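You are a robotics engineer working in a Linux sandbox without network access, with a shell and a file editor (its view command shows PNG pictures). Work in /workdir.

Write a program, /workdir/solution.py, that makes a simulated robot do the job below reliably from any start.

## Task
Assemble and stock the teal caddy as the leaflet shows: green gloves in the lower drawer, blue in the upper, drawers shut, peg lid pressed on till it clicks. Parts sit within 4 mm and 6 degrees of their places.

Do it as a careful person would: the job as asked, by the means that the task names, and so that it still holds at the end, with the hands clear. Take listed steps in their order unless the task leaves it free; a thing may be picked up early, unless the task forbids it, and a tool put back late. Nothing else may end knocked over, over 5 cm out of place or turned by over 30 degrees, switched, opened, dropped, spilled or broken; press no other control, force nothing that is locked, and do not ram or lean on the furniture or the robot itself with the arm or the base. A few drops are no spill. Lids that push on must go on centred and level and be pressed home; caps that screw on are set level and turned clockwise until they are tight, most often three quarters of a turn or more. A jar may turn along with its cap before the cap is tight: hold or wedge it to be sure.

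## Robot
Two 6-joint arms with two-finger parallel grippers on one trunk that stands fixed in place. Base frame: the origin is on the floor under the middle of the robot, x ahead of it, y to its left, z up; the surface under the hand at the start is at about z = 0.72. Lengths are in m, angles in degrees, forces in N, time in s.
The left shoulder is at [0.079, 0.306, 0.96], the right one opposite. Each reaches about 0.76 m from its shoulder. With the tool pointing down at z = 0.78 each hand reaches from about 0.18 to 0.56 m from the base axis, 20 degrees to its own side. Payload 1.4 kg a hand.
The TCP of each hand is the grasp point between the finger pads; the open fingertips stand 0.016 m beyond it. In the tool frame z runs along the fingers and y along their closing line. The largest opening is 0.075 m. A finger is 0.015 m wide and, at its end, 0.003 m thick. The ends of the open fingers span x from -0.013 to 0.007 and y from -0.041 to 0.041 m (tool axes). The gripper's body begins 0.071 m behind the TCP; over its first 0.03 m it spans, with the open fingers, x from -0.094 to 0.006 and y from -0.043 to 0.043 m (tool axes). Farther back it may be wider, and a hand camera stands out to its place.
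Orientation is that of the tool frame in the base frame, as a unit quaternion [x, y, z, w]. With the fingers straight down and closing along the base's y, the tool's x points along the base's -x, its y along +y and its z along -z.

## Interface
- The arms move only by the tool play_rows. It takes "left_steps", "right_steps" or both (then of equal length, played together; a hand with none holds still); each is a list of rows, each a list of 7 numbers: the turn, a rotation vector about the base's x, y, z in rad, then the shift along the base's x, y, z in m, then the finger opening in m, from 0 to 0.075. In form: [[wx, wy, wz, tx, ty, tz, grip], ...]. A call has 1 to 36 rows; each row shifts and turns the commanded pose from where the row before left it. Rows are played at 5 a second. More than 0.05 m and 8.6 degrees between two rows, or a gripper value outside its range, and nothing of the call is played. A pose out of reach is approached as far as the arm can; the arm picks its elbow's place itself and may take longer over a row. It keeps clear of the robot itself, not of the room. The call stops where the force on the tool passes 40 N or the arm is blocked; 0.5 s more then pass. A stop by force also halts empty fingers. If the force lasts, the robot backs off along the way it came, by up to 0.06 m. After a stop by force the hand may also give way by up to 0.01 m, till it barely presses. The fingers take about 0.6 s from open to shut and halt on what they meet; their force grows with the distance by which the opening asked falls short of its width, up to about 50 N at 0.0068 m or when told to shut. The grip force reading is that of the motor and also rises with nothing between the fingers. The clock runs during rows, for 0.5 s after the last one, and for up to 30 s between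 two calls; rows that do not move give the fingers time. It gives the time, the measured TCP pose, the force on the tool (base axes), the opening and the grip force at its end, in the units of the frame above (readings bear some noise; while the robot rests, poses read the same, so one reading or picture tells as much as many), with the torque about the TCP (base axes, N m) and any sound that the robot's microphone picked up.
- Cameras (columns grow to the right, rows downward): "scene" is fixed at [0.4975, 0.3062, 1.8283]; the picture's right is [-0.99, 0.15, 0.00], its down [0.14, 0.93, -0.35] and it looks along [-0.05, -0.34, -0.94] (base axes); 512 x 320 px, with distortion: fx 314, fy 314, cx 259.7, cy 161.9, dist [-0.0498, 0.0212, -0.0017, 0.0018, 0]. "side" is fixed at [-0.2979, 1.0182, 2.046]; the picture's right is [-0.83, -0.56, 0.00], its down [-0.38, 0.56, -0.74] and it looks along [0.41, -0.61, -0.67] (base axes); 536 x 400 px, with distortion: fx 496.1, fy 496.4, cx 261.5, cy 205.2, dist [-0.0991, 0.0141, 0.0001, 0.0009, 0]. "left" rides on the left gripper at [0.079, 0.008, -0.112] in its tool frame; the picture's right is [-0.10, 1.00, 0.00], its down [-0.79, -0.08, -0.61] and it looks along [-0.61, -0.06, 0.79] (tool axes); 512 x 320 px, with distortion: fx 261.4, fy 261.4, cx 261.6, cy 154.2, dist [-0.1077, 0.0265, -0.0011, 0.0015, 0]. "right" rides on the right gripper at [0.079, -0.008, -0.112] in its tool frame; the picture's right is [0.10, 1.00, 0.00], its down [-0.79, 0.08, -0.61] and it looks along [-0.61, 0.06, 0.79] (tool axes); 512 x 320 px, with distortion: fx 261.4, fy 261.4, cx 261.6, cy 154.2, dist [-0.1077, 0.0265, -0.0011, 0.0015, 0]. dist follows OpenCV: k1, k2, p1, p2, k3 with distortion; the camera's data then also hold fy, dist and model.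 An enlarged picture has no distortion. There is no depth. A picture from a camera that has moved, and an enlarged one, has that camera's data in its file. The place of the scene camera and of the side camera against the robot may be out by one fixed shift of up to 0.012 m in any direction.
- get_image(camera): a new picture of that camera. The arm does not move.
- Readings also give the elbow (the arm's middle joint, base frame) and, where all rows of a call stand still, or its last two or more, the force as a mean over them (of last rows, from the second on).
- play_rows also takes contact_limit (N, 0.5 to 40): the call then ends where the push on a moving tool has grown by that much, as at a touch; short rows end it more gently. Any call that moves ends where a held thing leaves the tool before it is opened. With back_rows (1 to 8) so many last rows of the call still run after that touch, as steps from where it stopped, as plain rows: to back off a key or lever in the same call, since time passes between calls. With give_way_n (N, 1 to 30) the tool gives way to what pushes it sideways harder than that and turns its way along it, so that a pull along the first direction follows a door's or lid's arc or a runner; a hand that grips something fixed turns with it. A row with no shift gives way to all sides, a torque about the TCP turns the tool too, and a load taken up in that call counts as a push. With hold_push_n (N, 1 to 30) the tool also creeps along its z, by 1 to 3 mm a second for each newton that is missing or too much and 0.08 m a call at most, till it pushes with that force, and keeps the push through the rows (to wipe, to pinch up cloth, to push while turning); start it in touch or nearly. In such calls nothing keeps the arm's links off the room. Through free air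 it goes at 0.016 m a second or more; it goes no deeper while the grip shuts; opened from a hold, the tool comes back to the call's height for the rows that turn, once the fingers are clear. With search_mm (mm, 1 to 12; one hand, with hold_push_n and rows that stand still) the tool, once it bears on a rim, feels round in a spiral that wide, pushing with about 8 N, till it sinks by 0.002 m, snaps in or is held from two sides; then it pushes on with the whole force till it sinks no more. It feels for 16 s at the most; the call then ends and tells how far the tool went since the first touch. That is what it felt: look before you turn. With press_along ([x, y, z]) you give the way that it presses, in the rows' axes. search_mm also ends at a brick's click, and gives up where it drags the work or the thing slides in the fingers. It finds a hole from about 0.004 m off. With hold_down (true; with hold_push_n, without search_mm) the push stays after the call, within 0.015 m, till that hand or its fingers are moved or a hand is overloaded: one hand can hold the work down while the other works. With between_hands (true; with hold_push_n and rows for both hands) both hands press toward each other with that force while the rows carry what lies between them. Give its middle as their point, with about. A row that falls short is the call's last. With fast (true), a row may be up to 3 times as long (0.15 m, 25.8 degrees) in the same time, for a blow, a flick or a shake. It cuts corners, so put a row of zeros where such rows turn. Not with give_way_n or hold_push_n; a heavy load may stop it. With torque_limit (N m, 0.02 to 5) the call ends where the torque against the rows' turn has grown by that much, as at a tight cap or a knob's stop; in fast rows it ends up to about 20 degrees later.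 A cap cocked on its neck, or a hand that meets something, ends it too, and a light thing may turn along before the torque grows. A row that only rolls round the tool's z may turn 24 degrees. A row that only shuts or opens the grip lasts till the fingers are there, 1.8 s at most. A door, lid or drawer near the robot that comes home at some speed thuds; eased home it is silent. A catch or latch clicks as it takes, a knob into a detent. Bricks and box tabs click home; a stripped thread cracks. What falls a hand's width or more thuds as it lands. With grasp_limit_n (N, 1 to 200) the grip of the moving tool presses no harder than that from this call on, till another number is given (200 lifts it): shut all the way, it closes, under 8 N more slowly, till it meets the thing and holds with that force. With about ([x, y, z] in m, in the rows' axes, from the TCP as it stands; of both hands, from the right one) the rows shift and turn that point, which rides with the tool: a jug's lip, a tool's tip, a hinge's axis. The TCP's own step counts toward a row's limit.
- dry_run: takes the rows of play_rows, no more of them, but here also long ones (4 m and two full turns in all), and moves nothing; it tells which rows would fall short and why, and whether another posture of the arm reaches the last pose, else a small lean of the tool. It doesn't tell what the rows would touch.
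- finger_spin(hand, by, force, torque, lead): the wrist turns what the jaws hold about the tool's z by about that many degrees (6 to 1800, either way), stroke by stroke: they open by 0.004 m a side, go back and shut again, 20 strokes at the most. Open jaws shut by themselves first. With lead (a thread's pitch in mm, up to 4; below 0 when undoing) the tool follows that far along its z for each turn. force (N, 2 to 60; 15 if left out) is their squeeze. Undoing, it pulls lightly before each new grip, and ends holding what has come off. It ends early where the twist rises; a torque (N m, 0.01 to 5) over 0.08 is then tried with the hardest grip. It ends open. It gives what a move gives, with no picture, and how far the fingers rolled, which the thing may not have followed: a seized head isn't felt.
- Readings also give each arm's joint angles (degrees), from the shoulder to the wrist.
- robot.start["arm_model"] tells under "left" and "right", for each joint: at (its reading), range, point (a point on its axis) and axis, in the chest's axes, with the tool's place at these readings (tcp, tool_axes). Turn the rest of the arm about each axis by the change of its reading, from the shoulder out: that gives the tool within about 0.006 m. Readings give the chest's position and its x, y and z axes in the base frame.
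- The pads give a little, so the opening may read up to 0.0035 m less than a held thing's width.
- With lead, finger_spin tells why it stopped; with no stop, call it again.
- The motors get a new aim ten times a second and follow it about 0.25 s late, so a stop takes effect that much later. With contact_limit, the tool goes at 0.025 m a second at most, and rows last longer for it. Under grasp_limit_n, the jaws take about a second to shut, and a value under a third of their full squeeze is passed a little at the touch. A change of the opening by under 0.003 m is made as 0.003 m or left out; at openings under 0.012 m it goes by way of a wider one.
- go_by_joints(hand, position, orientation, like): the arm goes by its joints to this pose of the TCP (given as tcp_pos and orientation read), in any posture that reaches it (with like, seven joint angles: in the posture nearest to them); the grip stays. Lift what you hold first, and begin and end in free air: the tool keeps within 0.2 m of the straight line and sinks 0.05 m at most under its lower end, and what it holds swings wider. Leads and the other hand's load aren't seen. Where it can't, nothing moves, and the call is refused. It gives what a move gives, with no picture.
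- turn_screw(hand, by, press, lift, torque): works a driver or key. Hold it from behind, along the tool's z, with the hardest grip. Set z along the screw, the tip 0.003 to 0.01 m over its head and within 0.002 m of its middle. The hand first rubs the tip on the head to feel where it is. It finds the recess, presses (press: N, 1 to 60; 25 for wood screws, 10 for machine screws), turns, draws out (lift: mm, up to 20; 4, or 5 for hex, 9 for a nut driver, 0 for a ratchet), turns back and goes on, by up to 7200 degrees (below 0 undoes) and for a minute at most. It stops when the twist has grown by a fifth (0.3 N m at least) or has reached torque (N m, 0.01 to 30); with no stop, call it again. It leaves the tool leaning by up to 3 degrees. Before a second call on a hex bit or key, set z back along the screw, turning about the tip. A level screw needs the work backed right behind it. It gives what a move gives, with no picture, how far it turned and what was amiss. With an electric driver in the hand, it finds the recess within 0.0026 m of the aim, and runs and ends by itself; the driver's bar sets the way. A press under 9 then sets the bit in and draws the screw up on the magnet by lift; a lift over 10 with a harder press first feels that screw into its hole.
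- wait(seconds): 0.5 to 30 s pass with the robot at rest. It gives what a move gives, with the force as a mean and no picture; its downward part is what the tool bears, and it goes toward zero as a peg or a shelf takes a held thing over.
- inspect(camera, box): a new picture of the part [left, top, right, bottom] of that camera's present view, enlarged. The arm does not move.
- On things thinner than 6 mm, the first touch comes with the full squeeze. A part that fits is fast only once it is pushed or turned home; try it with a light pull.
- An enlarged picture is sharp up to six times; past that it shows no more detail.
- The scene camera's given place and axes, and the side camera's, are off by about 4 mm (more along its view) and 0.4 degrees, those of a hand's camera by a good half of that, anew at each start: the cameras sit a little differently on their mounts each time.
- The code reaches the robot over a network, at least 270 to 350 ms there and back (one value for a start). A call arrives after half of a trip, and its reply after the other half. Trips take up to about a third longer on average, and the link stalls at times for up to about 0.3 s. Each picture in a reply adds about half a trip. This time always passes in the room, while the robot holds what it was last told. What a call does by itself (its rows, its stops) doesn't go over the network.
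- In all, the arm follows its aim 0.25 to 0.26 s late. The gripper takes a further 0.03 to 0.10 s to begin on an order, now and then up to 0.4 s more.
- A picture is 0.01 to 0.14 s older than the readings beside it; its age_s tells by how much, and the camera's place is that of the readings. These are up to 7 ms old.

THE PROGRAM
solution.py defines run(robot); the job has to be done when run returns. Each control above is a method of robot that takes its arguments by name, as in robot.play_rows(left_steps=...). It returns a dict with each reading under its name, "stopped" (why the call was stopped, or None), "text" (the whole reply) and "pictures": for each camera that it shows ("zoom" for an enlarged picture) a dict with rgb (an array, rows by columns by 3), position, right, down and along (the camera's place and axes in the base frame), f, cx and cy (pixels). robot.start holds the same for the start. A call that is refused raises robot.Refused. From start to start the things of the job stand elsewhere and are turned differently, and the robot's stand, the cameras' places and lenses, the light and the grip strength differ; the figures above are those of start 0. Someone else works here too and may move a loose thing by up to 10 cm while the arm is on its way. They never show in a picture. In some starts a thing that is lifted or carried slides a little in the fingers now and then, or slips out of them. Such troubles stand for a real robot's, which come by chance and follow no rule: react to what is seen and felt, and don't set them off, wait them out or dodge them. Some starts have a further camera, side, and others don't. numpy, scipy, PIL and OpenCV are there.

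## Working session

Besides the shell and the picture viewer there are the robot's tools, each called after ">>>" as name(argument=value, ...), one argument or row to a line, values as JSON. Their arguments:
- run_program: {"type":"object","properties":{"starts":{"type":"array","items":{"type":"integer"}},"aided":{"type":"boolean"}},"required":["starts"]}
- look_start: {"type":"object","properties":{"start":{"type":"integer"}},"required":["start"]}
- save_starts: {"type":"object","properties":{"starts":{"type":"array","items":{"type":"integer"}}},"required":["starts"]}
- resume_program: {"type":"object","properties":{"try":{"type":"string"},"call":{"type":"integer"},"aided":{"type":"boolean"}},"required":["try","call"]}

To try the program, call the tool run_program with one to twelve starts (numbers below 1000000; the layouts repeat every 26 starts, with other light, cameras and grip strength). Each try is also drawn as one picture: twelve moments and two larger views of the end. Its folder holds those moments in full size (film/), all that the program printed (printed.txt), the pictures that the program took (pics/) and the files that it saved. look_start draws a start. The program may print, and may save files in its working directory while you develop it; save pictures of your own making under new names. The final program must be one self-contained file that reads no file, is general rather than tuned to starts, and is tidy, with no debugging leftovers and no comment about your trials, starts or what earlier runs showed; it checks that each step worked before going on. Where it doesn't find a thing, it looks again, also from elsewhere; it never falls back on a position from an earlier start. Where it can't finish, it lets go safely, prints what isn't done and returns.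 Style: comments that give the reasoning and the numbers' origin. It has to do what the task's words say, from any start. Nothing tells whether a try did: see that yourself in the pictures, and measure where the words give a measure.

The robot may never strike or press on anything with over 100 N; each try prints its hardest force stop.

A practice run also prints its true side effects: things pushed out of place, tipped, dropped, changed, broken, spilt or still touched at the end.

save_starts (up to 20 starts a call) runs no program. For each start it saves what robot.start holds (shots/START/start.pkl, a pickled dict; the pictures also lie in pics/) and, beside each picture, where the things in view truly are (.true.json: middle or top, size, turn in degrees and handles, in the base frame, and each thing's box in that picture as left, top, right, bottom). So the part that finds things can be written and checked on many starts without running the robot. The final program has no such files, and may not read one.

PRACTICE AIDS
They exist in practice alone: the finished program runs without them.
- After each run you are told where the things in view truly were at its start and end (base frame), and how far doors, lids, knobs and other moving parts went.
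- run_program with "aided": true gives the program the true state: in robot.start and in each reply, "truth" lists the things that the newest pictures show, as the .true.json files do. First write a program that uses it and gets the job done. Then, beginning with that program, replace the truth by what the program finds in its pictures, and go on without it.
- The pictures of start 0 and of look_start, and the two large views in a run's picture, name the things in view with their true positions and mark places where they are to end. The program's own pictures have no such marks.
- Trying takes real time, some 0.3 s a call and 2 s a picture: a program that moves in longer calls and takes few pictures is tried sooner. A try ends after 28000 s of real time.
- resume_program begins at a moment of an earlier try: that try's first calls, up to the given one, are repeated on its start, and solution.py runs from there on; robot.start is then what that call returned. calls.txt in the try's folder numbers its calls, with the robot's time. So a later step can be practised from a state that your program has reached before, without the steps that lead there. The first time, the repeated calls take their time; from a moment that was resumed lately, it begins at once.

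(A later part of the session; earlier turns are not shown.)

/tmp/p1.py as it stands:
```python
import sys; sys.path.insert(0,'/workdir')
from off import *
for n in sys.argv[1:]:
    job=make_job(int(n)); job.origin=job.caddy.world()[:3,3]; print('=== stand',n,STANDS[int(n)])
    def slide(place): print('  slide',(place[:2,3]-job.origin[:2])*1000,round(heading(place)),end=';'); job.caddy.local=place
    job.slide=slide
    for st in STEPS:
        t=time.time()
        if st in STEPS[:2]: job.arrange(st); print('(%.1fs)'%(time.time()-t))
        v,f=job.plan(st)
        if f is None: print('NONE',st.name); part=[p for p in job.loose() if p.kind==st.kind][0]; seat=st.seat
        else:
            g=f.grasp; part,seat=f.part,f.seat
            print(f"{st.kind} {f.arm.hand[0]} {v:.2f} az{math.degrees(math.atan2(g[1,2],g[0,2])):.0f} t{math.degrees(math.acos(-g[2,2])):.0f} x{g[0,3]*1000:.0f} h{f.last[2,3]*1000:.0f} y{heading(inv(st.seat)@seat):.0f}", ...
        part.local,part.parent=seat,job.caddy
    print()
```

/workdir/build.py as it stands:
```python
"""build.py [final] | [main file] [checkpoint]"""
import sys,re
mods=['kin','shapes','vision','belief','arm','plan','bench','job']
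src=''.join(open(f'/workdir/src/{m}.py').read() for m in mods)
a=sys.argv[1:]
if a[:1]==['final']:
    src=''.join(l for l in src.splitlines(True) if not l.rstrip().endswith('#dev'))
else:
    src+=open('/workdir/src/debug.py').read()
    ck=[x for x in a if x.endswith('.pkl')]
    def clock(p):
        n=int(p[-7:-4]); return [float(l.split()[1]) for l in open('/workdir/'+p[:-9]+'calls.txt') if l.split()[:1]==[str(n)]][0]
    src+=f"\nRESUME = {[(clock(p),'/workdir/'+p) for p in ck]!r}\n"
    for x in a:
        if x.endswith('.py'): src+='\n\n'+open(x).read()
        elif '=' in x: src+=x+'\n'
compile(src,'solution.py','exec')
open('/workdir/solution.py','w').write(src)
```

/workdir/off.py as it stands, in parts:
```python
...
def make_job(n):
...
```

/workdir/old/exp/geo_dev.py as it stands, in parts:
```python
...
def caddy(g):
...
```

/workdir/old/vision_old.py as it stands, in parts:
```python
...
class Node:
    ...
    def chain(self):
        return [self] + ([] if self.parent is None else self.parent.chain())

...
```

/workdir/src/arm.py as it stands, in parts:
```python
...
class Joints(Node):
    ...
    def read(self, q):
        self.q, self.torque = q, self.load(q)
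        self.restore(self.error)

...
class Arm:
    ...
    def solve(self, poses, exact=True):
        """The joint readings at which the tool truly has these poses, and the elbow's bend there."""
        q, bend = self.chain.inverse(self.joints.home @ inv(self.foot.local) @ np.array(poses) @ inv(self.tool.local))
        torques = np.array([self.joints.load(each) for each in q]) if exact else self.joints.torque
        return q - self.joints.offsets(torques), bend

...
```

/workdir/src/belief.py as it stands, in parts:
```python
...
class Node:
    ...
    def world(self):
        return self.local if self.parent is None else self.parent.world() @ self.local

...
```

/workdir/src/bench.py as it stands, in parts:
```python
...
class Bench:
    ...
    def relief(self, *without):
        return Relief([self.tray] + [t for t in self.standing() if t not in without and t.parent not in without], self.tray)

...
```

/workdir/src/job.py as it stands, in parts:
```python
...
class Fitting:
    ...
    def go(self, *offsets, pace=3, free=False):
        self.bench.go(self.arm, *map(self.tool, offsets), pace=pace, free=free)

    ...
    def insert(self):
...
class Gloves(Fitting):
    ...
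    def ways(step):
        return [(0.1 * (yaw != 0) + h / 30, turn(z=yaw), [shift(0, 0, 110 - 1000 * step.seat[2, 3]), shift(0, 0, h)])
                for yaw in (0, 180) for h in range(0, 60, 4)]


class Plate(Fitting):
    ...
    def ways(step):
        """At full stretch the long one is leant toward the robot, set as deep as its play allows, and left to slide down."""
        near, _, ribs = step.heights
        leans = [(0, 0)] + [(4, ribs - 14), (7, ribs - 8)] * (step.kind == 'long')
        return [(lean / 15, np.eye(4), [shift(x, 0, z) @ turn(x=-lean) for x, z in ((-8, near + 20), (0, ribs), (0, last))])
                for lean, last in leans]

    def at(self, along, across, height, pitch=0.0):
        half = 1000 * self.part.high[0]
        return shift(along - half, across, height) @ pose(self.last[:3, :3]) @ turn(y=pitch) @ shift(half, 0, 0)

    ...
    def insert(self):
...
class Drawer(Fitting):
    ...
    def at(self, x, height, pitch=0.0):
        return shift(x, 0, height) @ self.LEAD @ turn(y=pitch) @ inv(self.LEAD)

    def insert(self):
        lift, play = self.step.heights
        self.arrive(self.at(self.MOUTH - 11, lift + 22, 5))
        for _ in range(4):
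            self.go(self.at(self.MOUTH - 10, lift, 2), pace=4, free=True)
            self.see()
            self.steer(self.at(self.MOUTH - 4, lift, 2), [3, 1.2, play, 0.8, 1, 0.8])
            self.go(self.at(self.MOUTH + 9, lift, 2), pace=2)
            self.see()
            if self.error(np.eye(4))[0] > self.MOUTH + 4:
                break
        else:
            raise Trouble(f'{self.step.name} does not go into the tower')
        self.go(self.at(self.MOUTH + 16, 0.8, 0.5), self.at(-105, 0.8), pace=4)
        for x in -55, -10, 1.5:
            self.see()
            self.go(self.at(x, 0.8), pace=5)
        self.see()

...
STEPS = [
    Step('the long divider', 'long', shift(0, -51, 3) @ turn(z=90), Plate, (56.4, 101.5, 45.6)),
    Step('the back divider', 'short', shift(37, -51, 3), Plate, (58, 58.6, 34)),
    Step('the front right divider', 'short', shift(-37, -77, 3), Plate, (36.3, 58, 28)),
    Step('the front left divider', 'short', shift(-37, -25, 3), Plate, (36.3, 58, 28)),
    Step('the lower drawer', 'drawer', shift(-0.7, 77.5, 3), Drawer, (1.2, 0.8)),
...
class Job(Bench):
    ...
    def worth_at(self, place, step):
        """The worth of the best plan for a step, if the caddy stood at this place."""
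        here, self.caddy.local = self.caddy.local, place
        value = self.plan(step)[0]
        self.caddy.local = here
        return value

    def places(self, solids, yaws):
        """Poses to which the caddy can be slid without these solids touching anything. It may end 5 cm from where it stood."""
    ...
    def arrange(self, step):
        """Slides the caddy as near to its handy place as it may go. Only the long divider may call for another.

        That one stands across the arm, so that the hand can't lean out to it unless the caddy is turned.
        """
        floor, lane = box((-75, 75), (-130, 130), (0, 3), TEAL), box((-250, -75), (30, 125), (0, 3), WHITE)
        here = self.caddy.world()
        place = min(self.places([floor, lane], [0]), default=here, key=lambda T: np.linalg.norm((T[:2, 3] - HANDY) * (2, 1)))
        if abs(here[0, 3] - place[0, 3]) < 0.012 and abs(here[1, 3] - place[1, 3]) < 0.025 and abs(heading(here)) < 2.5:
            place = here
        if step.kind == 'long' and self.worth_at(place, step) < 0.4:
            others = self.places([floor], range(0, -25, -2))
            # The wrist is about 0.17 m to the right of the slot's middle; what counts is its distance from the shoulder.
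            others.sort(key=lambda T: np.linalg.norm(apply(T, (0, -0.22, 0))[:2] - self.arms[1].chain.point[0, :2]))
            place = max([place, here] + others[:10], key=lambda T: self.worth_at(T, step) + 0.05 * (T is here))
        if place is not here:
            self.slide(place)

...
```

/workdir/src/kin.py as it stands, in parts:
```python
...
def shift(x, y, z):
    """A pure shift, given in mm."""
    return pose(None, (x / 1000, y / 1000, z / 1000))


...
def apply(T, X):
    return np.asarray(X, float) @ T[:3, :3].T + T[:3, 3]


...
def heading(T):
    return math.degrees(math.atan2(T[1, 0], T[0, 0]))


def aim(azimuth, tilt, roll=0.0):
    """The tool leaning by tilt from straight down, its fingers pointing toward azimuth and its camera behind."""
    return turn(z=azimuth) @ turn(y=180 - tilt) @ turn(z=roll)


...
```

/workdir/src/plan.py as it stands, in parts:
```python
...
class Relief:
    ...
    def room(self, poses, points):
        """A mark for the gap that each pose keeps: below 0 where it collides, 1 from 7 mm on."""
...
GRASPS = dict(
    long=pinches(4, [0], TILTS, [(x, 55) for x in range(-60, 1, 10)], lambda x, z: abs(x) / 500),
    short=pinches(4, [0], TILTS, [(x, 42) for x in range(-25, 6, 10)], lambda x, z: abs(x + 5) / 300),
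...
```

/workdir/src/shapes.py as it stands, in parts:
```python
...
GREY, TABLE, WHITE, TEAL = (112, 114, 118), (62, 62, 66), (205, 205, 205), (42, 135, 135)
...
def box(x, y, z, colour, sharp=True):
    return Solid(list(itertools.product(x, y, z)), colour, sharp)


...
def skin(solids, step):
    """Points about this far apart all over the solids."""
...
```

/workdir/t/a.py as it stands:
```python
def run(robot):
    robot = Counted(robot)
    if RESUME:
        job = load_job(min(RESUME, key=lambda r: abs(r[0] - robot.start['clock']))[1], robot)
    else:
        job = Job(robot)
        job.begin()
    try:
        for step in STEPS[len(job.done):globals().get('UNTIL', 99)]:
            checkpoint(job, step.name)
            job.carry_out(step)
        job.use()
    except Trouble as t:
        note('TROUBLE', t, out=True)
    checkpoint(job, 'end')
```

```bash
cd /workdir && python3 - <<'E'
s=open('src/job.py').read()
s=s.replace("box((-250, -75), (30, 125), (0, 3), WHITE)","box((-229, -75), (30, 125), (0, 3), WHITE)")
s=s.replace("return [(lean / 15, np.eye(4),","return [(0.7 * (lean > 0) + lean / 40, np.eye(4),")
s=s.replace("self.worth_at(place, step) < 0.4:","self.worth_at(place, step) < 0.6:")
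s=s.replace("self.go(self.at(self.MOUTH - 10, lift, 2), pace=4, free=True)","self.go(self.at(self.MOUTH - 9, lift, 3), pace=4, free=True)")
s=s.replace("for h in range(0, 60, 4)]","for h in range(0, 66, 4)]")
open('src/job.py','w').write(s)
E
python3 build.py t/a.py && (python3 /tmp/p1.py 12 5 0 1 > /tmp/o1 & python3 /tmp/p1.py 13 7 6 2 > /tmp/o2; wait; cat /tmp/o1 /tmp/o2)
```

```text
=== stand 12 (570, -210)
(0.7s)
long r 0.72 az0 t40 x-50 h0 y0 | (0.3s)
short r 1.34 az0 t35 x-5 h0 y0 | short r 1.39 az0 t15 x-5 h0 y0 | short r 1.23 az0 t20 x-15 h0 y0 | drawer l 0.73 az0 t15 x-96 h0 y0 | green l -0.52 az0 t20 x-45 h52 y0 | drawer l 0.74 az0 t15 x-96 h0 y0 | blue l 1.11 az0 t25 x-25 h4 y0 | lid r 1.30 az60 t50 x0 h0 y0 | tape l 1.22 az-40 t35 x0 h0 y0 | purple r 1.38 az-30 t20 x0 h0 y0 | yellow r 1.36 az40 t25 x0 h0 y0 | brown r 1.31 az90 t45 x0 h0 y0 | red r 1.14 az0 t60 x-3 h0 y0 | pink r 1.29 az30 t55 x0 h0 y0 | 
=== stand 5 (620, -210)
  slide [-16. -24.] -18;(2.8s)
long r 1.26 az0 t35 x-40 h0 y0 |   slide [-36. -12.] 0;(0.3s)
short r 1.29 az0 t40 x5 h0 y0 | short r 1.38 az0 t20 x-5 h0 y0 | short r 1.23 az0 t20 x-15 h0 y0 | drawer l 0.91 az0 t25 x-96 h0 y0 | green l -0.63 az0 t30 x-25 h56 y0 | drawer l 0.91 az0 t25 x-96 h0 y0 | blue l 1.07 az0 t25 x-45 h4 y0 | lid r 1.30 az50 t50 x0 h0 y0 | tape l 1.21 az-30 t40 x0 h0 y0 | purple r 1.38 az50 t20 x0 h0 y0 | yellow r 1.36 az40 t25 x0 h0 y0 | brown r 1.21 az80 t40 x0 h0 y0 | red r 1.14 az0 t60 x-3 h0 y0 | pink r 1.29 az0 t55 x0 h0 y0 | 
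=== stand 0 (620, -260)
  slide [-16. -24.] -18;(2.3s)
long r 1.27 az0 t30 x-40 h0 y0 |   slide [-36. -12.] 0;(0.3s)
short r 1.34 az0 t35 x-5 h0 y0 | short r 1.39 az0 t15 x-5 h0 y0 | short r 1.23 az0 t20 x-15 h0 y0 | drawer l 0.92 az0 t25 x-96 h0 y0 | green l -0.67 az0 t35 x-35 h56 y0 | drawer l 0.92 az0 t25 x-96 h0 y0 | blue l 0.93 az0 t35 x-35 h8 y0 | lid r 1.31 az40 t45 x0 h0 y0 | tape l 1.19 az-20 t45 x0 h0 y0 | purple r 1.39 az-10 t15 x0 h0 y0 | yellow r 1.38 az50 t20 x0 h0 y0 | brown r 1.31 az90 t45 x0 h0 y0 | red r 1.14 az0 t60 x-3 h0 y0 | pink r 1.29 az30 t55 x0 h0 y0 | 
=== stand 1 (620, -310)
  slide [-16. -20.] -18;(2.3s)
long r 1.27 az0 t30 x-40 h0 y0 |   slide [-36. -16.] 0;(0.3s)
short r 1.35 az0 t30 x-5 h0 y0 | short r 1.40 az0 t10 x-5 h0 y0 | short r 1.28 az0 t10 x-5 h0 y0 | drawer l 0.92 az0 t25 x-96 h0 y0 | green l -0.91 az0 t40 x-45 h60 y0 | drawer l 0.92 az0 t25 x-96 h0 y0 | blue r 0.95 az0 t25 x-45 h4 y0 | lid r 1.32 az30 t40 x0 h0 y0 | tape r 1.21 az30 t40 x0 h0 y0 | purple r 1.39 az50 t15 x0 h0 y0 | yellow r 1.38 az50 t20 x0 h0 y0 | brown r 1.21 az90 t35 x0 h0 y0 | red r 1.14 az0 t60 x-3 h0 y0 | pink r 1.29 az10 t55 x0 h0 y0 | 
=== stand 13 (620, -360)
  slide [-16. -20.] -18;(3.2s)
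long r 1.26 az0 t35 x-40 h0 y0 |   slide [-36. -16.] 0;(0.3s)
short r 1.36 az0 t25 x-5 h0 y0 | short r 1.40 az0 t10 x-5 h0 y0 | short r 1.29 az0 t10 x-5 h0 y0 | drawer l 0.60 az0 t35 x-90 h0 y0 | green r -0.95 az0 t50 x-25 h64 y0 | drawer l 0.60 az0 t35 x-90 h0 y0 | blue r 1.11 az0 t25 x-25 h4 y0 | lid r 1.31 az30 t45 x0 h0 y0 | tape r 1.22 az0 t35 x0 h0 y0 | purple r 1.39 az-70 t15 x0 h0 y0 | yellow r 1.39 az60 t15 x0 h0 y0 | brown r 1.20 az80 t40 x0 h0 y0 | red r 1.14 az0 t60 x-3 h0 y0 | pink r 1.29 az10 t55 x0 h0 y0 | 
=== stand 7 (670, -210)
  slide [-16. -24.] -18;(3.1s)
long r 0.42 az0 t40 x-60 h0 y0 |   slide [-36. -12.] 0;(0.2s)
short r 0.38 az0 t40 x-5 h0 y0 | short r 1.35 az0 t30 x-5 h0 y0 | short r 1.20 az0 t30 x-15 h0 y0 | drawer l 1.23 az0 t40 x-96 h0 y0 | green l -0.69 az0 t35 x-45 h56 y0 | drawer l 1.26 az0 t40 x-96 h0 y0 | blue l 0.91 az0 t35 x-45 h8 y0 | lid r 0.77 az50 t55 x0 h0 y0 | tape l 1.18 az-30 t50 x0 h0 y0 | purple r 1.34 az40 t35 x0 h0 y0 | yellow r 1.34 az40 t35 x0 h0 y0 | brown r 1.19 az70 t50 x0 h0 y0 | red r 1.14 az0 t60 x-3 h0 y0 | pink r 1.29 az20 t55 x0 h0 y0 | 
=== stand 6 (670, -310)
  slide [-16. -20.] -18;(2.3s)
long r 0.35 az0 t40 x-50 h38 y0 |   slide [-36. -16.] 0;(0.2s)
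short r 1.22 az0 t40 x-5 h0 y0 | short r 1.38 az0 t20 x-5 h0 y0 | short r 1.23 az0 t20 x-15 h0 y0 | drawer l 1.23 az0 t40 x-96 h0 y0 | green l -1.13 az0 t50 x-45 h56 y0 | drawer l 1.26 az0 t40 x-96 h0 y0 | blue r 0.79 az0 t45 x-25 h12 y0 | lid r 1.11 az30 t50 x0 h0 y0 | tape r 1.18 az0 t50 x0 h0 y0 | purple r 1.35 az-30 t30 x0 h0 y0 | yellow r 1.35 az40 t30 x0 h0 y0 | brown r 1.19 az70 t45 x0 h0 y0 | red r 1.14 az0 t60 x-3 h0 y0 | pink r 1.29 az10 t55 x0 h0 y0 | 
=== stand 2 (670, -360)
  slide [-16. -20.] -18;(1.9s)
long r 0.25 az0 t40 x-50 h38 y0 |   slide [-36. -16.] 0;(0.2s)
short r 1.29 az0 t40 x5 h0 y0 | short r 1.38 az0 t20 x-5 h0 y0 | short r 1.23 az0 t20 x-15 h0 y0 | drawer r 0.96 az0 t45 x-96 h0 y0 | green r -1.14 az0 t50 x-45 h56 y0 | drawer l 1.17 az0 t55 x-96 h0 y0 | blue r 0.95 az0 t35 x-25 h8 y0 | lid r 0.42 az30 t50 x0 h0 y0 | tape r 1.19 az10 t45 x0 h0 y0 | purple r 1.36 az-20 t25 x0 h0 y0 | yellow r 1.35 az50 t30 x0 h0 y0 | brown r 1.19 az70 t45 x0 h0 y0 | red r 1.14 az0 t60 x-3 h0 y0 | pink r 1.29 az20 t55 x0 h0 y0 | 
```

```bash
cd /workdir && cat > /tmp/p2.py <<'E'
import sys; sys.path.insert(0,'/workdir')
from off import *
for n in 7,6,2:
    job=make_job(n); job.origin=job.caddy.world()[:3,3]; arm=job.arms[1]
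    floor=box((-75, 75), (-130, 130), (0, 3), TEAL)
    P=job.places([floor], range(0,-31,-2))
    print('stand',n,len(P),'max yaw',min(heading(T) for T in P))
    P.sort(key=lambda T: np.linalg.norm(apply(T, (0, -0.22, 0))[:2] - arm.chain.point[0, :2]))
    part=[t for t in job.things if t.kind=='long'][0]
    for T in P[:3]:
        here,job.caddy.local=job.caddy.local,T; relief=job.relief()
        print(' ',(T[:2,3]-job.origin[:2])*1000,heading(T))
        for x,z in (-50,55),(-60,55),(-60,58),(-65,58):
            row=[]
            for tilt in range(25,61,5):
                G=shift(x,0,z)@aim(0,tilt)
                tools=np.array([T@STEPS[0].seat@o@G for o in (shift(-8,0,76),shift(0,0,45),np.eye(4))])
                b=np.degrees(arm.solve(tools,False)[1]).min(); r=relief.room(tools,arm.skin(0.009)).min()
                pk=np.array([part.world()@G]); rp=relief.room(pk,arm.skin(0.022))[0]
                row.append(f'{tilt}:{b:.0f}/{r:.1f}/{rp:.1f}')
            print('    ',x,z,*row)
        job.caddy.local=here
        break
E
python3 /tmp/p2.py
```

```text
stand 7 1234 max yaw -18.0
  [-16. -24.] -18.0
     -50 55 25:-11/1.0/1.0 30:-6/1.0/1.0 35:-1/1.0/1.0 40:20/1.0/1.0 45:31/1.0/0.1 50:39/0.9/-1.0 55:45/0.9/-1.0 60:51/0.6/-1.0
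     -60 55 25:-9/0.9/1.0 30:-4/0.9/1.0 35:7/0.9/1.0 40:24/0.6/0.6 45:34/0.6/-1.0 50:41/0.1/-1.0 55:47/0.1/-1.0 60:52/0.1/-1.0
     -60 58 25:-10/0.9/1.0 30:-5/0.9/1.0 35:4/0.9/1.0 40:24/0.9/0.9 45:33/0.9/-1.0 50:40/0.9/-1.0 55:47/0.6/-1.0 60:52/0.1/-1.0
     -65 58 25:-9/0.6/1.0 30:-4/0.6/1.0 35:10/0.6/1.0 40:25/0.6/0.6 45:34/0.6/-1.0 50:41/0.1/-1.0 55:47/0.1/-1.0 60:53/-1.0/-1.0
stand 6 1234 max yaw -18.0
  [-16. -20.] -18.0
     -50 55 25:-8/1.0/1.0 30:-4/1.0/1.0 35:-1/1.0/1.0 40:16/1.0/1.0 45:25/1.0/0.1 50:31/0.9/-1.0 55:36/0.9/-1.0 60:40/0.6/-1.0
     -60 55 25:-6/0.9/1.0 30:-3/0.9/1.0 35:3/0.9/1.0 40:19/0.6/0.9 45:26/0.6/-1.0 50:32/0.1/-1.0 55:36/0.1/-1.0 60:40/0.1/-1.0
     -60 58 25:-7/0.9/1.0 30:-3/0.9/1.0 35:-0/0.9/1.0 40:18/0.9/0.9 45:25/0.9/-1.0 50:31/0.9/-1.0 55:36/0.6/-1.0 60:40/0.1/-1.0
     -65 58 25:-6/0.6/1.0 30:-3/0.6/1.0 35:4/0.6/1.0 40:19/0.6/0.6 45:26/0.6/-1.0 50:31/0.1/-1.0 55:36/0.1/-1.0 60:40/-1.0/-1.0
stand 2 1234 max yaw -18.0
  [-16. -20.] -18.0
     -50 55 25:-9/1.0/1.0 30:-6/1.0/1.0 35:-4/1.0/1.0 40:-2/1.0/1.0 45:8/1.0/0.1 50:17/0.9/-1.0 55:22/0.9/-1.0 60:26/0.6/-1.0
     -60 55 25:-8/0.9/1.0 30:-6/0.9/1.0 35:-3/0.9/1.0 40:-1/0.6/0.6 45:9/0.6/-1.0 50:16/0.1/-1.0 55:21/0.1/-1.0 60:24/0.1/-1.0
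     -60 58 25:-8/0.9/1.0 30:-6/0.9/1.0 35:-4/0.9/1.0 40:-2/0.9/0.9 45:6/0.9/-1.0 50:15/0.9/-1.0 55:20/0.6/-1.0 60:24/0.1/-1.0
     -65 58 25:-8/0.6/1.0 30:-6/0.6/1.0 35:-3/0.6/1.0 40:-1/0.6/0.6 45:6/0.6/-1.0 50:15/0.1/-1.0 55:20/0.1/-1.0 60:23/-1.0/-1.0
```

```bash
cd /workdir && sed -i 's|0.7 \* (lean > 0) + lean / 40|0.3 * (lean > 0) + lean / 15|' src/job.py && sed -i 's|long=pinches(4, \[0\], TILTS, \[(x, 55) for x in range(-60, 1, 10)\]|long=pinches(4, [0], TILTS, [(x, 55) for x in range(-55, 1, 5)]|' src/plan.py && sed -i 's|self.worth_at(place, step) < 0.6:|self.worth_at(place, step) < 0.7:|' src/job.py && python3 build.py t/a.py UNTIL=2 && sed -i 's/for st in STEPS:/for st in STEPS[:int(os.environ.get("N",99))]:/' /tmp/p1.py && N=1 python3 /tmp/p1.py 12 18 0 7 6 2
```

```text
=== stand 12 (570, -210)
(0.5s)
long r 0.72 az0 t40 x-50 h0 y0 | 
=== stand 18 (570, -260)
(0.5s)
long r 0.77 az0 t40 x-45 h0 y0 | 
=== stand 0 (620, -260)
  slide [-16. -24.] -18;(2.2s)
long r 1.27 az0 t30 x-40 h0 y0 | 
=== stand 7 (670, -210)
  slide [-16. -24.] -18;(2.3s)
long r 0.70 az0 t50 x-45 h0 y0 | 
=== stand 6 (670, -310)
  slide [-16. -20.] -18;(2.4s)
long r 0.67 az0 t50 x-45 h0 y0 | 
=== stand 2 (670, -360)
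  slide [-16. -20.] -18;(2.2s)
long r 0.35 az0 t40 x-50 h38 y0 | 
```

```bash
cd /workdir && sed -i 's|self.worth_at(place, step) < 0.7:|self.worth_at(place, step) < 0.55:|' src/job.py && python3 build.py t/a.py UNTIL=2
```

```text
(no output)
```

>>> run_program(
  starts=[7,6,2,0],
  aided=true,
)

```text
start 7: the program ran to its end; ended at 71 s after 31 calls; force stops 0; side effects: none; picture: runs/026_start7/film.png
truly, at the start (base frame, m): long divider middle [0.67, -0.21, 0.753], turned 0.0 degrees; short divider middle [0.505, -0.07, 0.747], turned -90.0 degrees; short divider middle [0.505, -0.112, 0.747], turned -90.0 degrees; short divider middle [0.505, -0.154, 0.747], turned -90.0 degrees; white drawer middle [0.665, 0.32, 0.746], turned -90.0 degrees; white drawer middle [0.665, 0.193, 0.746], turned -90.0 degrees; green glove bundle middle [0.48, 0.325, 0.734], turned -90.0 degrees; blue glove bundle middle [0.48, 0.23, 0.734], turned -90.0 degrees; plaster tape roll middle [0.455, 0.15, 0.736], turned -90.0 degrees; pink lotion bottle middle [0.53, -0.335, 0.78], turned -90.0 degrees; red dressing carton middle [0.53, -0.255, 0.764], turned -90.0 degrees; brown antiseptic bottle middle [0.445, -0.205, 0.763], turned -90.0 degrees; yellow cotton bud tub middle [0.445, -0.27, 0.764], turned -90.0 degrees; purple gauze roll middle [0.445, -0.34, 0.761], turned -90.0 degrees; peg lid middle [0.675, -0.31, 0.746], turned -90.0 degrees
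truly, at the end (base frame, m): long divider middle [0.67, -0.21, 0.753], turned 0.0 degrees; short divider middle [0.505, -0.07, 0.747], turned -90.0 degrees; short divider middle [0.505, -0.112, 0.747], turned -90.0 degrees; short divider middle [0.505, -0.154, 0.747], turned -90.0 degrees; white drawer middle [0.665, 0.32, 0.746], turned -90.0 degrees; white drawer middle [0.665, 0.193, 0.746], turned -90.0 degrees; green glove bundle middle [0.48, 0.325, 0.734], turned -90.0 degrees; blue glove bundle middle [0.48, 0.23, 0.734], turned -90.0 degrees; plaster tape roll middle [0.455, 0.15, 0.736], turned -90.0 degrees; pink lotion bottle middle [0.53, -0.335, 0.78], turned -90.0 degrees; red dressing carton middle [0.53, -0.255, 0.764], turned -90.0 degrees; brown antiseptic bottle middle [0.445, -0.205, 0.763], turned -90.0 degrees; yellow cotton bud tub middle [0.445, -0.27, 0.764], turned -90.0 degrees; purple gauze roll middle [0.445, -0.34, 0.761], turned -90.0 degrees; peg lid middle [0.675, -0.31, 0.746], turned -90.0 degrees
Attempt 1 at the long divider: the long divider is not seen, or neither arm can bring it to its place.
Attempt 2 at the long divider: the long divider is not seen, or neither arm can bring it to its place.
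Attempt 3 at the long divider: the long divider is not seen, or neither arm can bring it to its place.
Attempt 4 at the long divider: the long divider is not seen, or neither arm can bring it to its place.
Attempt 5 at the long divider: the long divider is not seen, or neither arm can bring it to its place.
[31] TROUBLE the long divider could not be fitted

start 6: the program ran to its end; ended at 306 s after 143 calls; force stops 0; side effects: none; picture: runs/026_start6/film.png
truly, at the start (base frame, m): long divider middle [0.67, -0.31, 0.753], turned 0.0 degrees; short divider middle [0.505, -0.17, 0.747], turned -90.0 degrees; short divider middle [0.505, -0.212, 0.747], turned -90.0 degrees; short divider middle [0.505, -0.254, 0.747], turned -90.0 degrees; white drawer middle [0.665, 0.22, 0.746], turned -90.0 degrees; white drawer middle [0.665, 0.093, 0.746], turned -90.0 degrees; green glove bundle middle [0.48, 0.225, 0.734], turned -90.0 degrees; blue glove bundle middle [0.48, 0.13, 0.734], turned -90.0 degrees; plaster tape roll middle [0.455, 0.05, 0.736], turned -90.0 degrees; pink lotion bottle middle [0.53, -0.435, 0.78], turned -90.0 degrees; red dressing carton middle [0.53, -0.355, 0.764], turned -90.0 degrees; brown antiseptic bottle middle [0.445, -0.305, 0.763], turned -90.0 degrees; yellow cotton bud tub middle [0.445, -0.37, 0.764], turned -90.0 degrees; purple gauze roll middle [0.445, -0.44, 0.761], turned -90.0 degrees; peg lid middle [0.675, -0.41, 0.746], turned -90.0 degrees; grey parts tray middle [0.58, -0.105, 0.729], turned -90.0 degrees
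truly, at the end (base frame, m): long divider middle [0.67, -0.31, 0.753], turned 0.0 degrees; short divider middle [0.505, -0.17, 0.747], turned -90.0 degrees; short divider middle [0.505, -0.212, 0.747], turned -90.0 degrees; short divider middle [0.505, -0.254, 0.747], turned -90.0 degrees; white drawer middle [0.665, 0.22, 0.746], turned -90.0 degrees; white drawer middle [0.665, 0.093, 0.746], turned -90.0 degrees; green glove bundle middle [0.48, 0.225, 0.734], turned -90.0 degrees; blue glove bundle middle [0.48, 0.13, 0.734], turned -90.0 degrees; plaster tape roll middle [0.455, 0.05, 0.736], turned -90.0 degrees; pink lotion bottle middle [0.53, -0.435, 0.78], turned -90.0 degrees; red dressing carton middle [0.53, -0.355, 0.764], turned -90.0 degrees; brown antiseptic bottle middle [0.445, -0.305, 0.763], turned -90.0 degrees; yellow cotton bud tub middle [0.445, -0.37, 0.764], turned -90.0 degrees; purple gauze roll middle [0.445, -0.44, 0.761], turned -90.0 degrees; peg lid middle [0.675, -0.41, 0.746], turned -90.0 degrees; grey parts tray middle [0.58, -0.105, 0.729], turned -90.0 degrees
[55] slid [-6.39  5.28 -0.02  0.03  0.01  1.3 ] [(659, -126, 776, -106.0, 0)]
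Attempt 1 at the long divider: the left arm was stopped: row 23 (row 23: joint 4 at its end (1 is at the shoulder); short by 0.02 m and 2.0 degrees).
[82] slid [-1.21  1.64  0.02 -0.01  0.    0.26] [(647, -139, 776, -107.0, 0)]
Attempt 2 at the long divider: the left arm was stopped: row 23 (row 23: joint 4 at its end (1 is at the shoulder); short by 0.029 m and 2.0 degrees).
[101] slid [ 2.84  0.01 -0.08  0.07  0.02  0.73] [(648, -138, 776, -107.0, 0)]
Attempt 3 at the long divider: the left arm was stopped: row 23 (row 23: joint 4 at its end (1 is at the shoulder); short by 0.03 m and 2.0 degrees).
[120] slid [ 2.66  0.45 -0.16  0.12 -0.    0.75] [(648, -138, 776, -107.0, 0)]
Attempt 4 at the long divider: the left arm was stopped: row 23 (row 23: joint 4 at its end (1 is at the shoulder); short by 0.029 m and 2.0 degrees).
[141] slid [ 2.8  -0.85 -0.23  0.14  0.01  0.86] [(647, -139, 776, -107.0, 0)]
Attempt 5 at the long divider: the left arm was stopped: row 23 (row 23: joint 4 at its end (1 is at the shoulder); short by 0.019 m and 2.0 degrees).
[143] TROUBLE the long divider could not be fitted

start 2: the program crashed; ended at 1 s after 1 calls; force stops 0; side effects: none; picture: runs/026_start2/film.png
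truly, at the start (base frame, m): long divider middle [0.67, -0.36, 0.753], turned 0.0 degrees; short divider middle [0.505, -0.22, 0.747], turned -90.0 degrees; short divider middle [0.505, -0.262, 0.747], turned -90.0 degrees; short divider middle [0.505, -0.304, 0.747], turned -90.0 degrees; white drawer middle [0.665, 0.17, 0.746], turned -90.0 degrees; white drawer middle [0.665, 0.043, 0.746], turned -90.0 degrees; green glove bundle middle [0.48, 0.175, 0.734], turned -90.0 degrees; blue glove bundle middle [0.48, 0.08, 0.734], turned -90.0 degrees; plaster tape roll middle [0.455, 0.0, 0.736], turned -90.0 degrees; pink lotion bottle middle [0.53, -0.485, 0.78], turned -90.0 degrees; red dressing carton middle [0.53, -0.405, 0.764], turned -90.0 degrees; brown antiseptic bottle middle [0.445, -0.355, 0.763], turned -90.0 degrees; yellow cotton bud tub middle [0.445, -0.42, 0.764], turned -90.0 degrees; purple gauze roll middle [0.445, -0.49, 0.761], turned -90.0 degrees; peg lid middle [0.675, -0.46, 0.746], turned -90.0 degrees
truly, at the end (base frame, m): long divider middle [0.67, -0.36, 0.753], turned 0.0 degrees; short divider middle [0.505, -0.22, 0.747], turned -90.0 degrees; short divider middle [0.505, -0.262, 0.747], turned -90.0 degrees; short divider middle [0.505, -0.304, 0.747], turned -90.0 degrees; white drawer middle [0.665, 0.17, 0.746], turned -90.0 degrees; white drawer middle [0.665, 0.043, 0.746], turned -90.0 degrees; green glove bundle middle [0.48, 0.175, 0.734], turned -90.0 degrees; blue glove bundle middle [0.48, 0.08, 0.734], turned -90.0 degrees; plaster tape roll middle [0.455, 0.0, 0.736], turned -90.0 degrees; pink lotion bottle middle [0.53, -0.485, 0.78], turned -90.0 degrees; red dressing carton middle [0.53, -0.405, 0.764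], turned -90.0 degrees; brown antiseptic bottle middle [0.445, -0.355, 0.763], turned -90.0 degrees; yellow cotton bud tub middle [0.445, -0.42, 0.764], turned -90.0 degrees; purple gauze roll middle [0.445, -0.49, 0.761], turned -90.0 degrees; peg lid middle [0.675, -0.46, 0.746], turned -90.0 degrees
Traceback (most recent call last):
  File "solution.py", line 1861, in run
    job.begin()
    ~~~~~~~~~^^
  File "solution.py", line 1713, in begin
    self.find_tray()
    ~~~~~~~~~~~~~~^^
  File "solution.py", line 1154, in find_tray
    self.use()
    ~~~~~~~~^^
  File "solution.py", line 1279, in use
    self.travel(arm, pose(None, (0.2, side * 0.45, 0.96)) @ aim(side * 45, 10))
    ~~~~~~~~~~~^^^^^^^^^^^^^^^^^^^^^^^^^^^^^^^^^^^^^^^^^^^^^^^^^^^^^^^^^^^^^^^^
  File "solution.py", line 1312, in travel
    self.go(arm, *up, *poses[:-1:3], poses[-1], poses[-1], *down, pace=34)
    ~~~~~~~^^^^^^^^^^^^^^^^^^^^^^^^^^^^^^^^^^^^^^^^^^^^^^^^^^^^^^^^^^^^^^^
  File "solution.py", line 1316, in go
    stopped = arm.move(*goals, **options)
  File "solution.py", line 879, in move
    return self.follow(self.solve(poses[1:])[0], **options)
           ~~~~~~~~~~~^^^^^^^^^^^^^^^^^^^^^^^^^^^^^^^^^^^^^
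  File "solution.py", line 852, in follow
    amiss = self.play(rows[first:first + 36], **options)
  File "solution.py", line 862, in play
    self.reply = self.robot.play_rows(**{self.hand + '_steps': np.array(rows, float).tolist()}, **options)
                 ~~~~~~~~~~~~~~~~~~~~^^^^^^^^^^^^^^^^^^^^^^^^^^^^^^^^^^^^^^^^^^^^^^^^^^^^^^^^^^^^^^^^^^^^^
  File "solution.py", line 1753, in call
    r = getattr(self.robot, name)(**kw)
Refused: 0.0751 is not a number from 0 to 0.075

start 0: the program ran to its end; ended at 251 s after 120 calls; force stops 0; side effects: none; picture: runs/026_start0/film.png
truly, at the start (base frame, m): long divider middle [0.62, -0.26, 0.753], turned 0.0 degrees; short divider middle [0.455, -0.12, 0.747], turned -90.0 degrees; short divider middle [0.455, -0.162, 0.747], turned -90.0 degrees; short divider middle [0.455, -0.204, 0.747], turned -90.0 degrees; white drawer middle [0.615, 0.27, 0.746], turned -90.0 degrees; white drawer middle [0.615, 0.143, 0.746], turned -90.0 degrees; green glove bundle middle [0.43, 0.275, 0.734], turned -90.0 degrees; blue glove bundle middle [0.43, 0.18, 0.734], turned -90.0 degrees; plaster tape roll middle [0.405, 0.1, 0.736], turned -90.0 degrees; pink lotion bottle middle [0.48, -0.385, 0.78], turned -90.0 degrees; red dressing carton middle [0.48, -0.305, 0.764], turned -90.0 degrees; brown antiseptic bottle middle [0.395, -0.255, 0.763], turned -90.0 degrees; yellow cotton bud tub middle [0.395, -0.32, 0.764], turned -90.0 degrees; purple gauze roll middle [0.395, -0.39, 0.761], turned -90.0 degrees; peg lid middle [0.625, -0.36, 0.746], turned -90.0 degrees; grey parts tray middle [0.53, -0.055, 0.729], turned -90.0 degrees
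truly, at the end (base frame, m): long divider middle [0.587, -0.104, 0.757], turned 91.0 degrees; short divider middle [0.455, -0.12, 0.747], turned -90.0 degrees; short divider middle [0.455, -0.162, 0.747], turned -90.0 degrees; short divider middle [0.624, -0.103, 0.751], turned -89.0 degrees; white drawer middle [0.615, 0.27, 0.746], turned -90.0 degrees; white drawer middle [0.615, 0.143, 0.746], turned -90.0 degrees; green glove bundle middle [0.43, 0.275, 0.734], turned -90.0 degrees; blue glove bundle middle [0.43, 0.18, 0.734], turned -90.0 degrees; plaster tape roll middle [0.405, 0.1, 0.736], turned -90.0 degrees; pink lotion bottle middle [0.48, -0.385, 0.78], turned -90.0 degrees; red dressing carton middle [0.48, -0.305, 0.764], turned -90.0 degrees; brown antiseptic bottle middle [0.395, -0.255, 0.763], turned -90.0 degrees; yellow cotton bud tub middle [0.395, -0.32, 0.764], turned -90.0 degrees; purple gauze roll middle [0.395, -0.39, 0.761], turned -90.0 degrees; peg lid middle [0.625, -0.36, 0.746], turned -90.0 degrees
[35] slid [ 0.33 -0.17 -0.13  0.01  0.04  0.36] [(566, -55, 776, -90.0, 0)]
[71] done the long divider [ 0.38 -0.28  0.44 -0.38 -0.04  0.2 ] 0.96/202 off [ 8 -4  0] tilt 0
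[86] slid [-1.24  2.12 -0.04 -0.07  0.05  0.14] [(585, -52, 776, -90.0, 0)]
[118] done the back divider [-0.13  0.13  0.49 -0.02 -0.03  0.27] 0.88/61 off [ 8 -5  0] tilt 0
```

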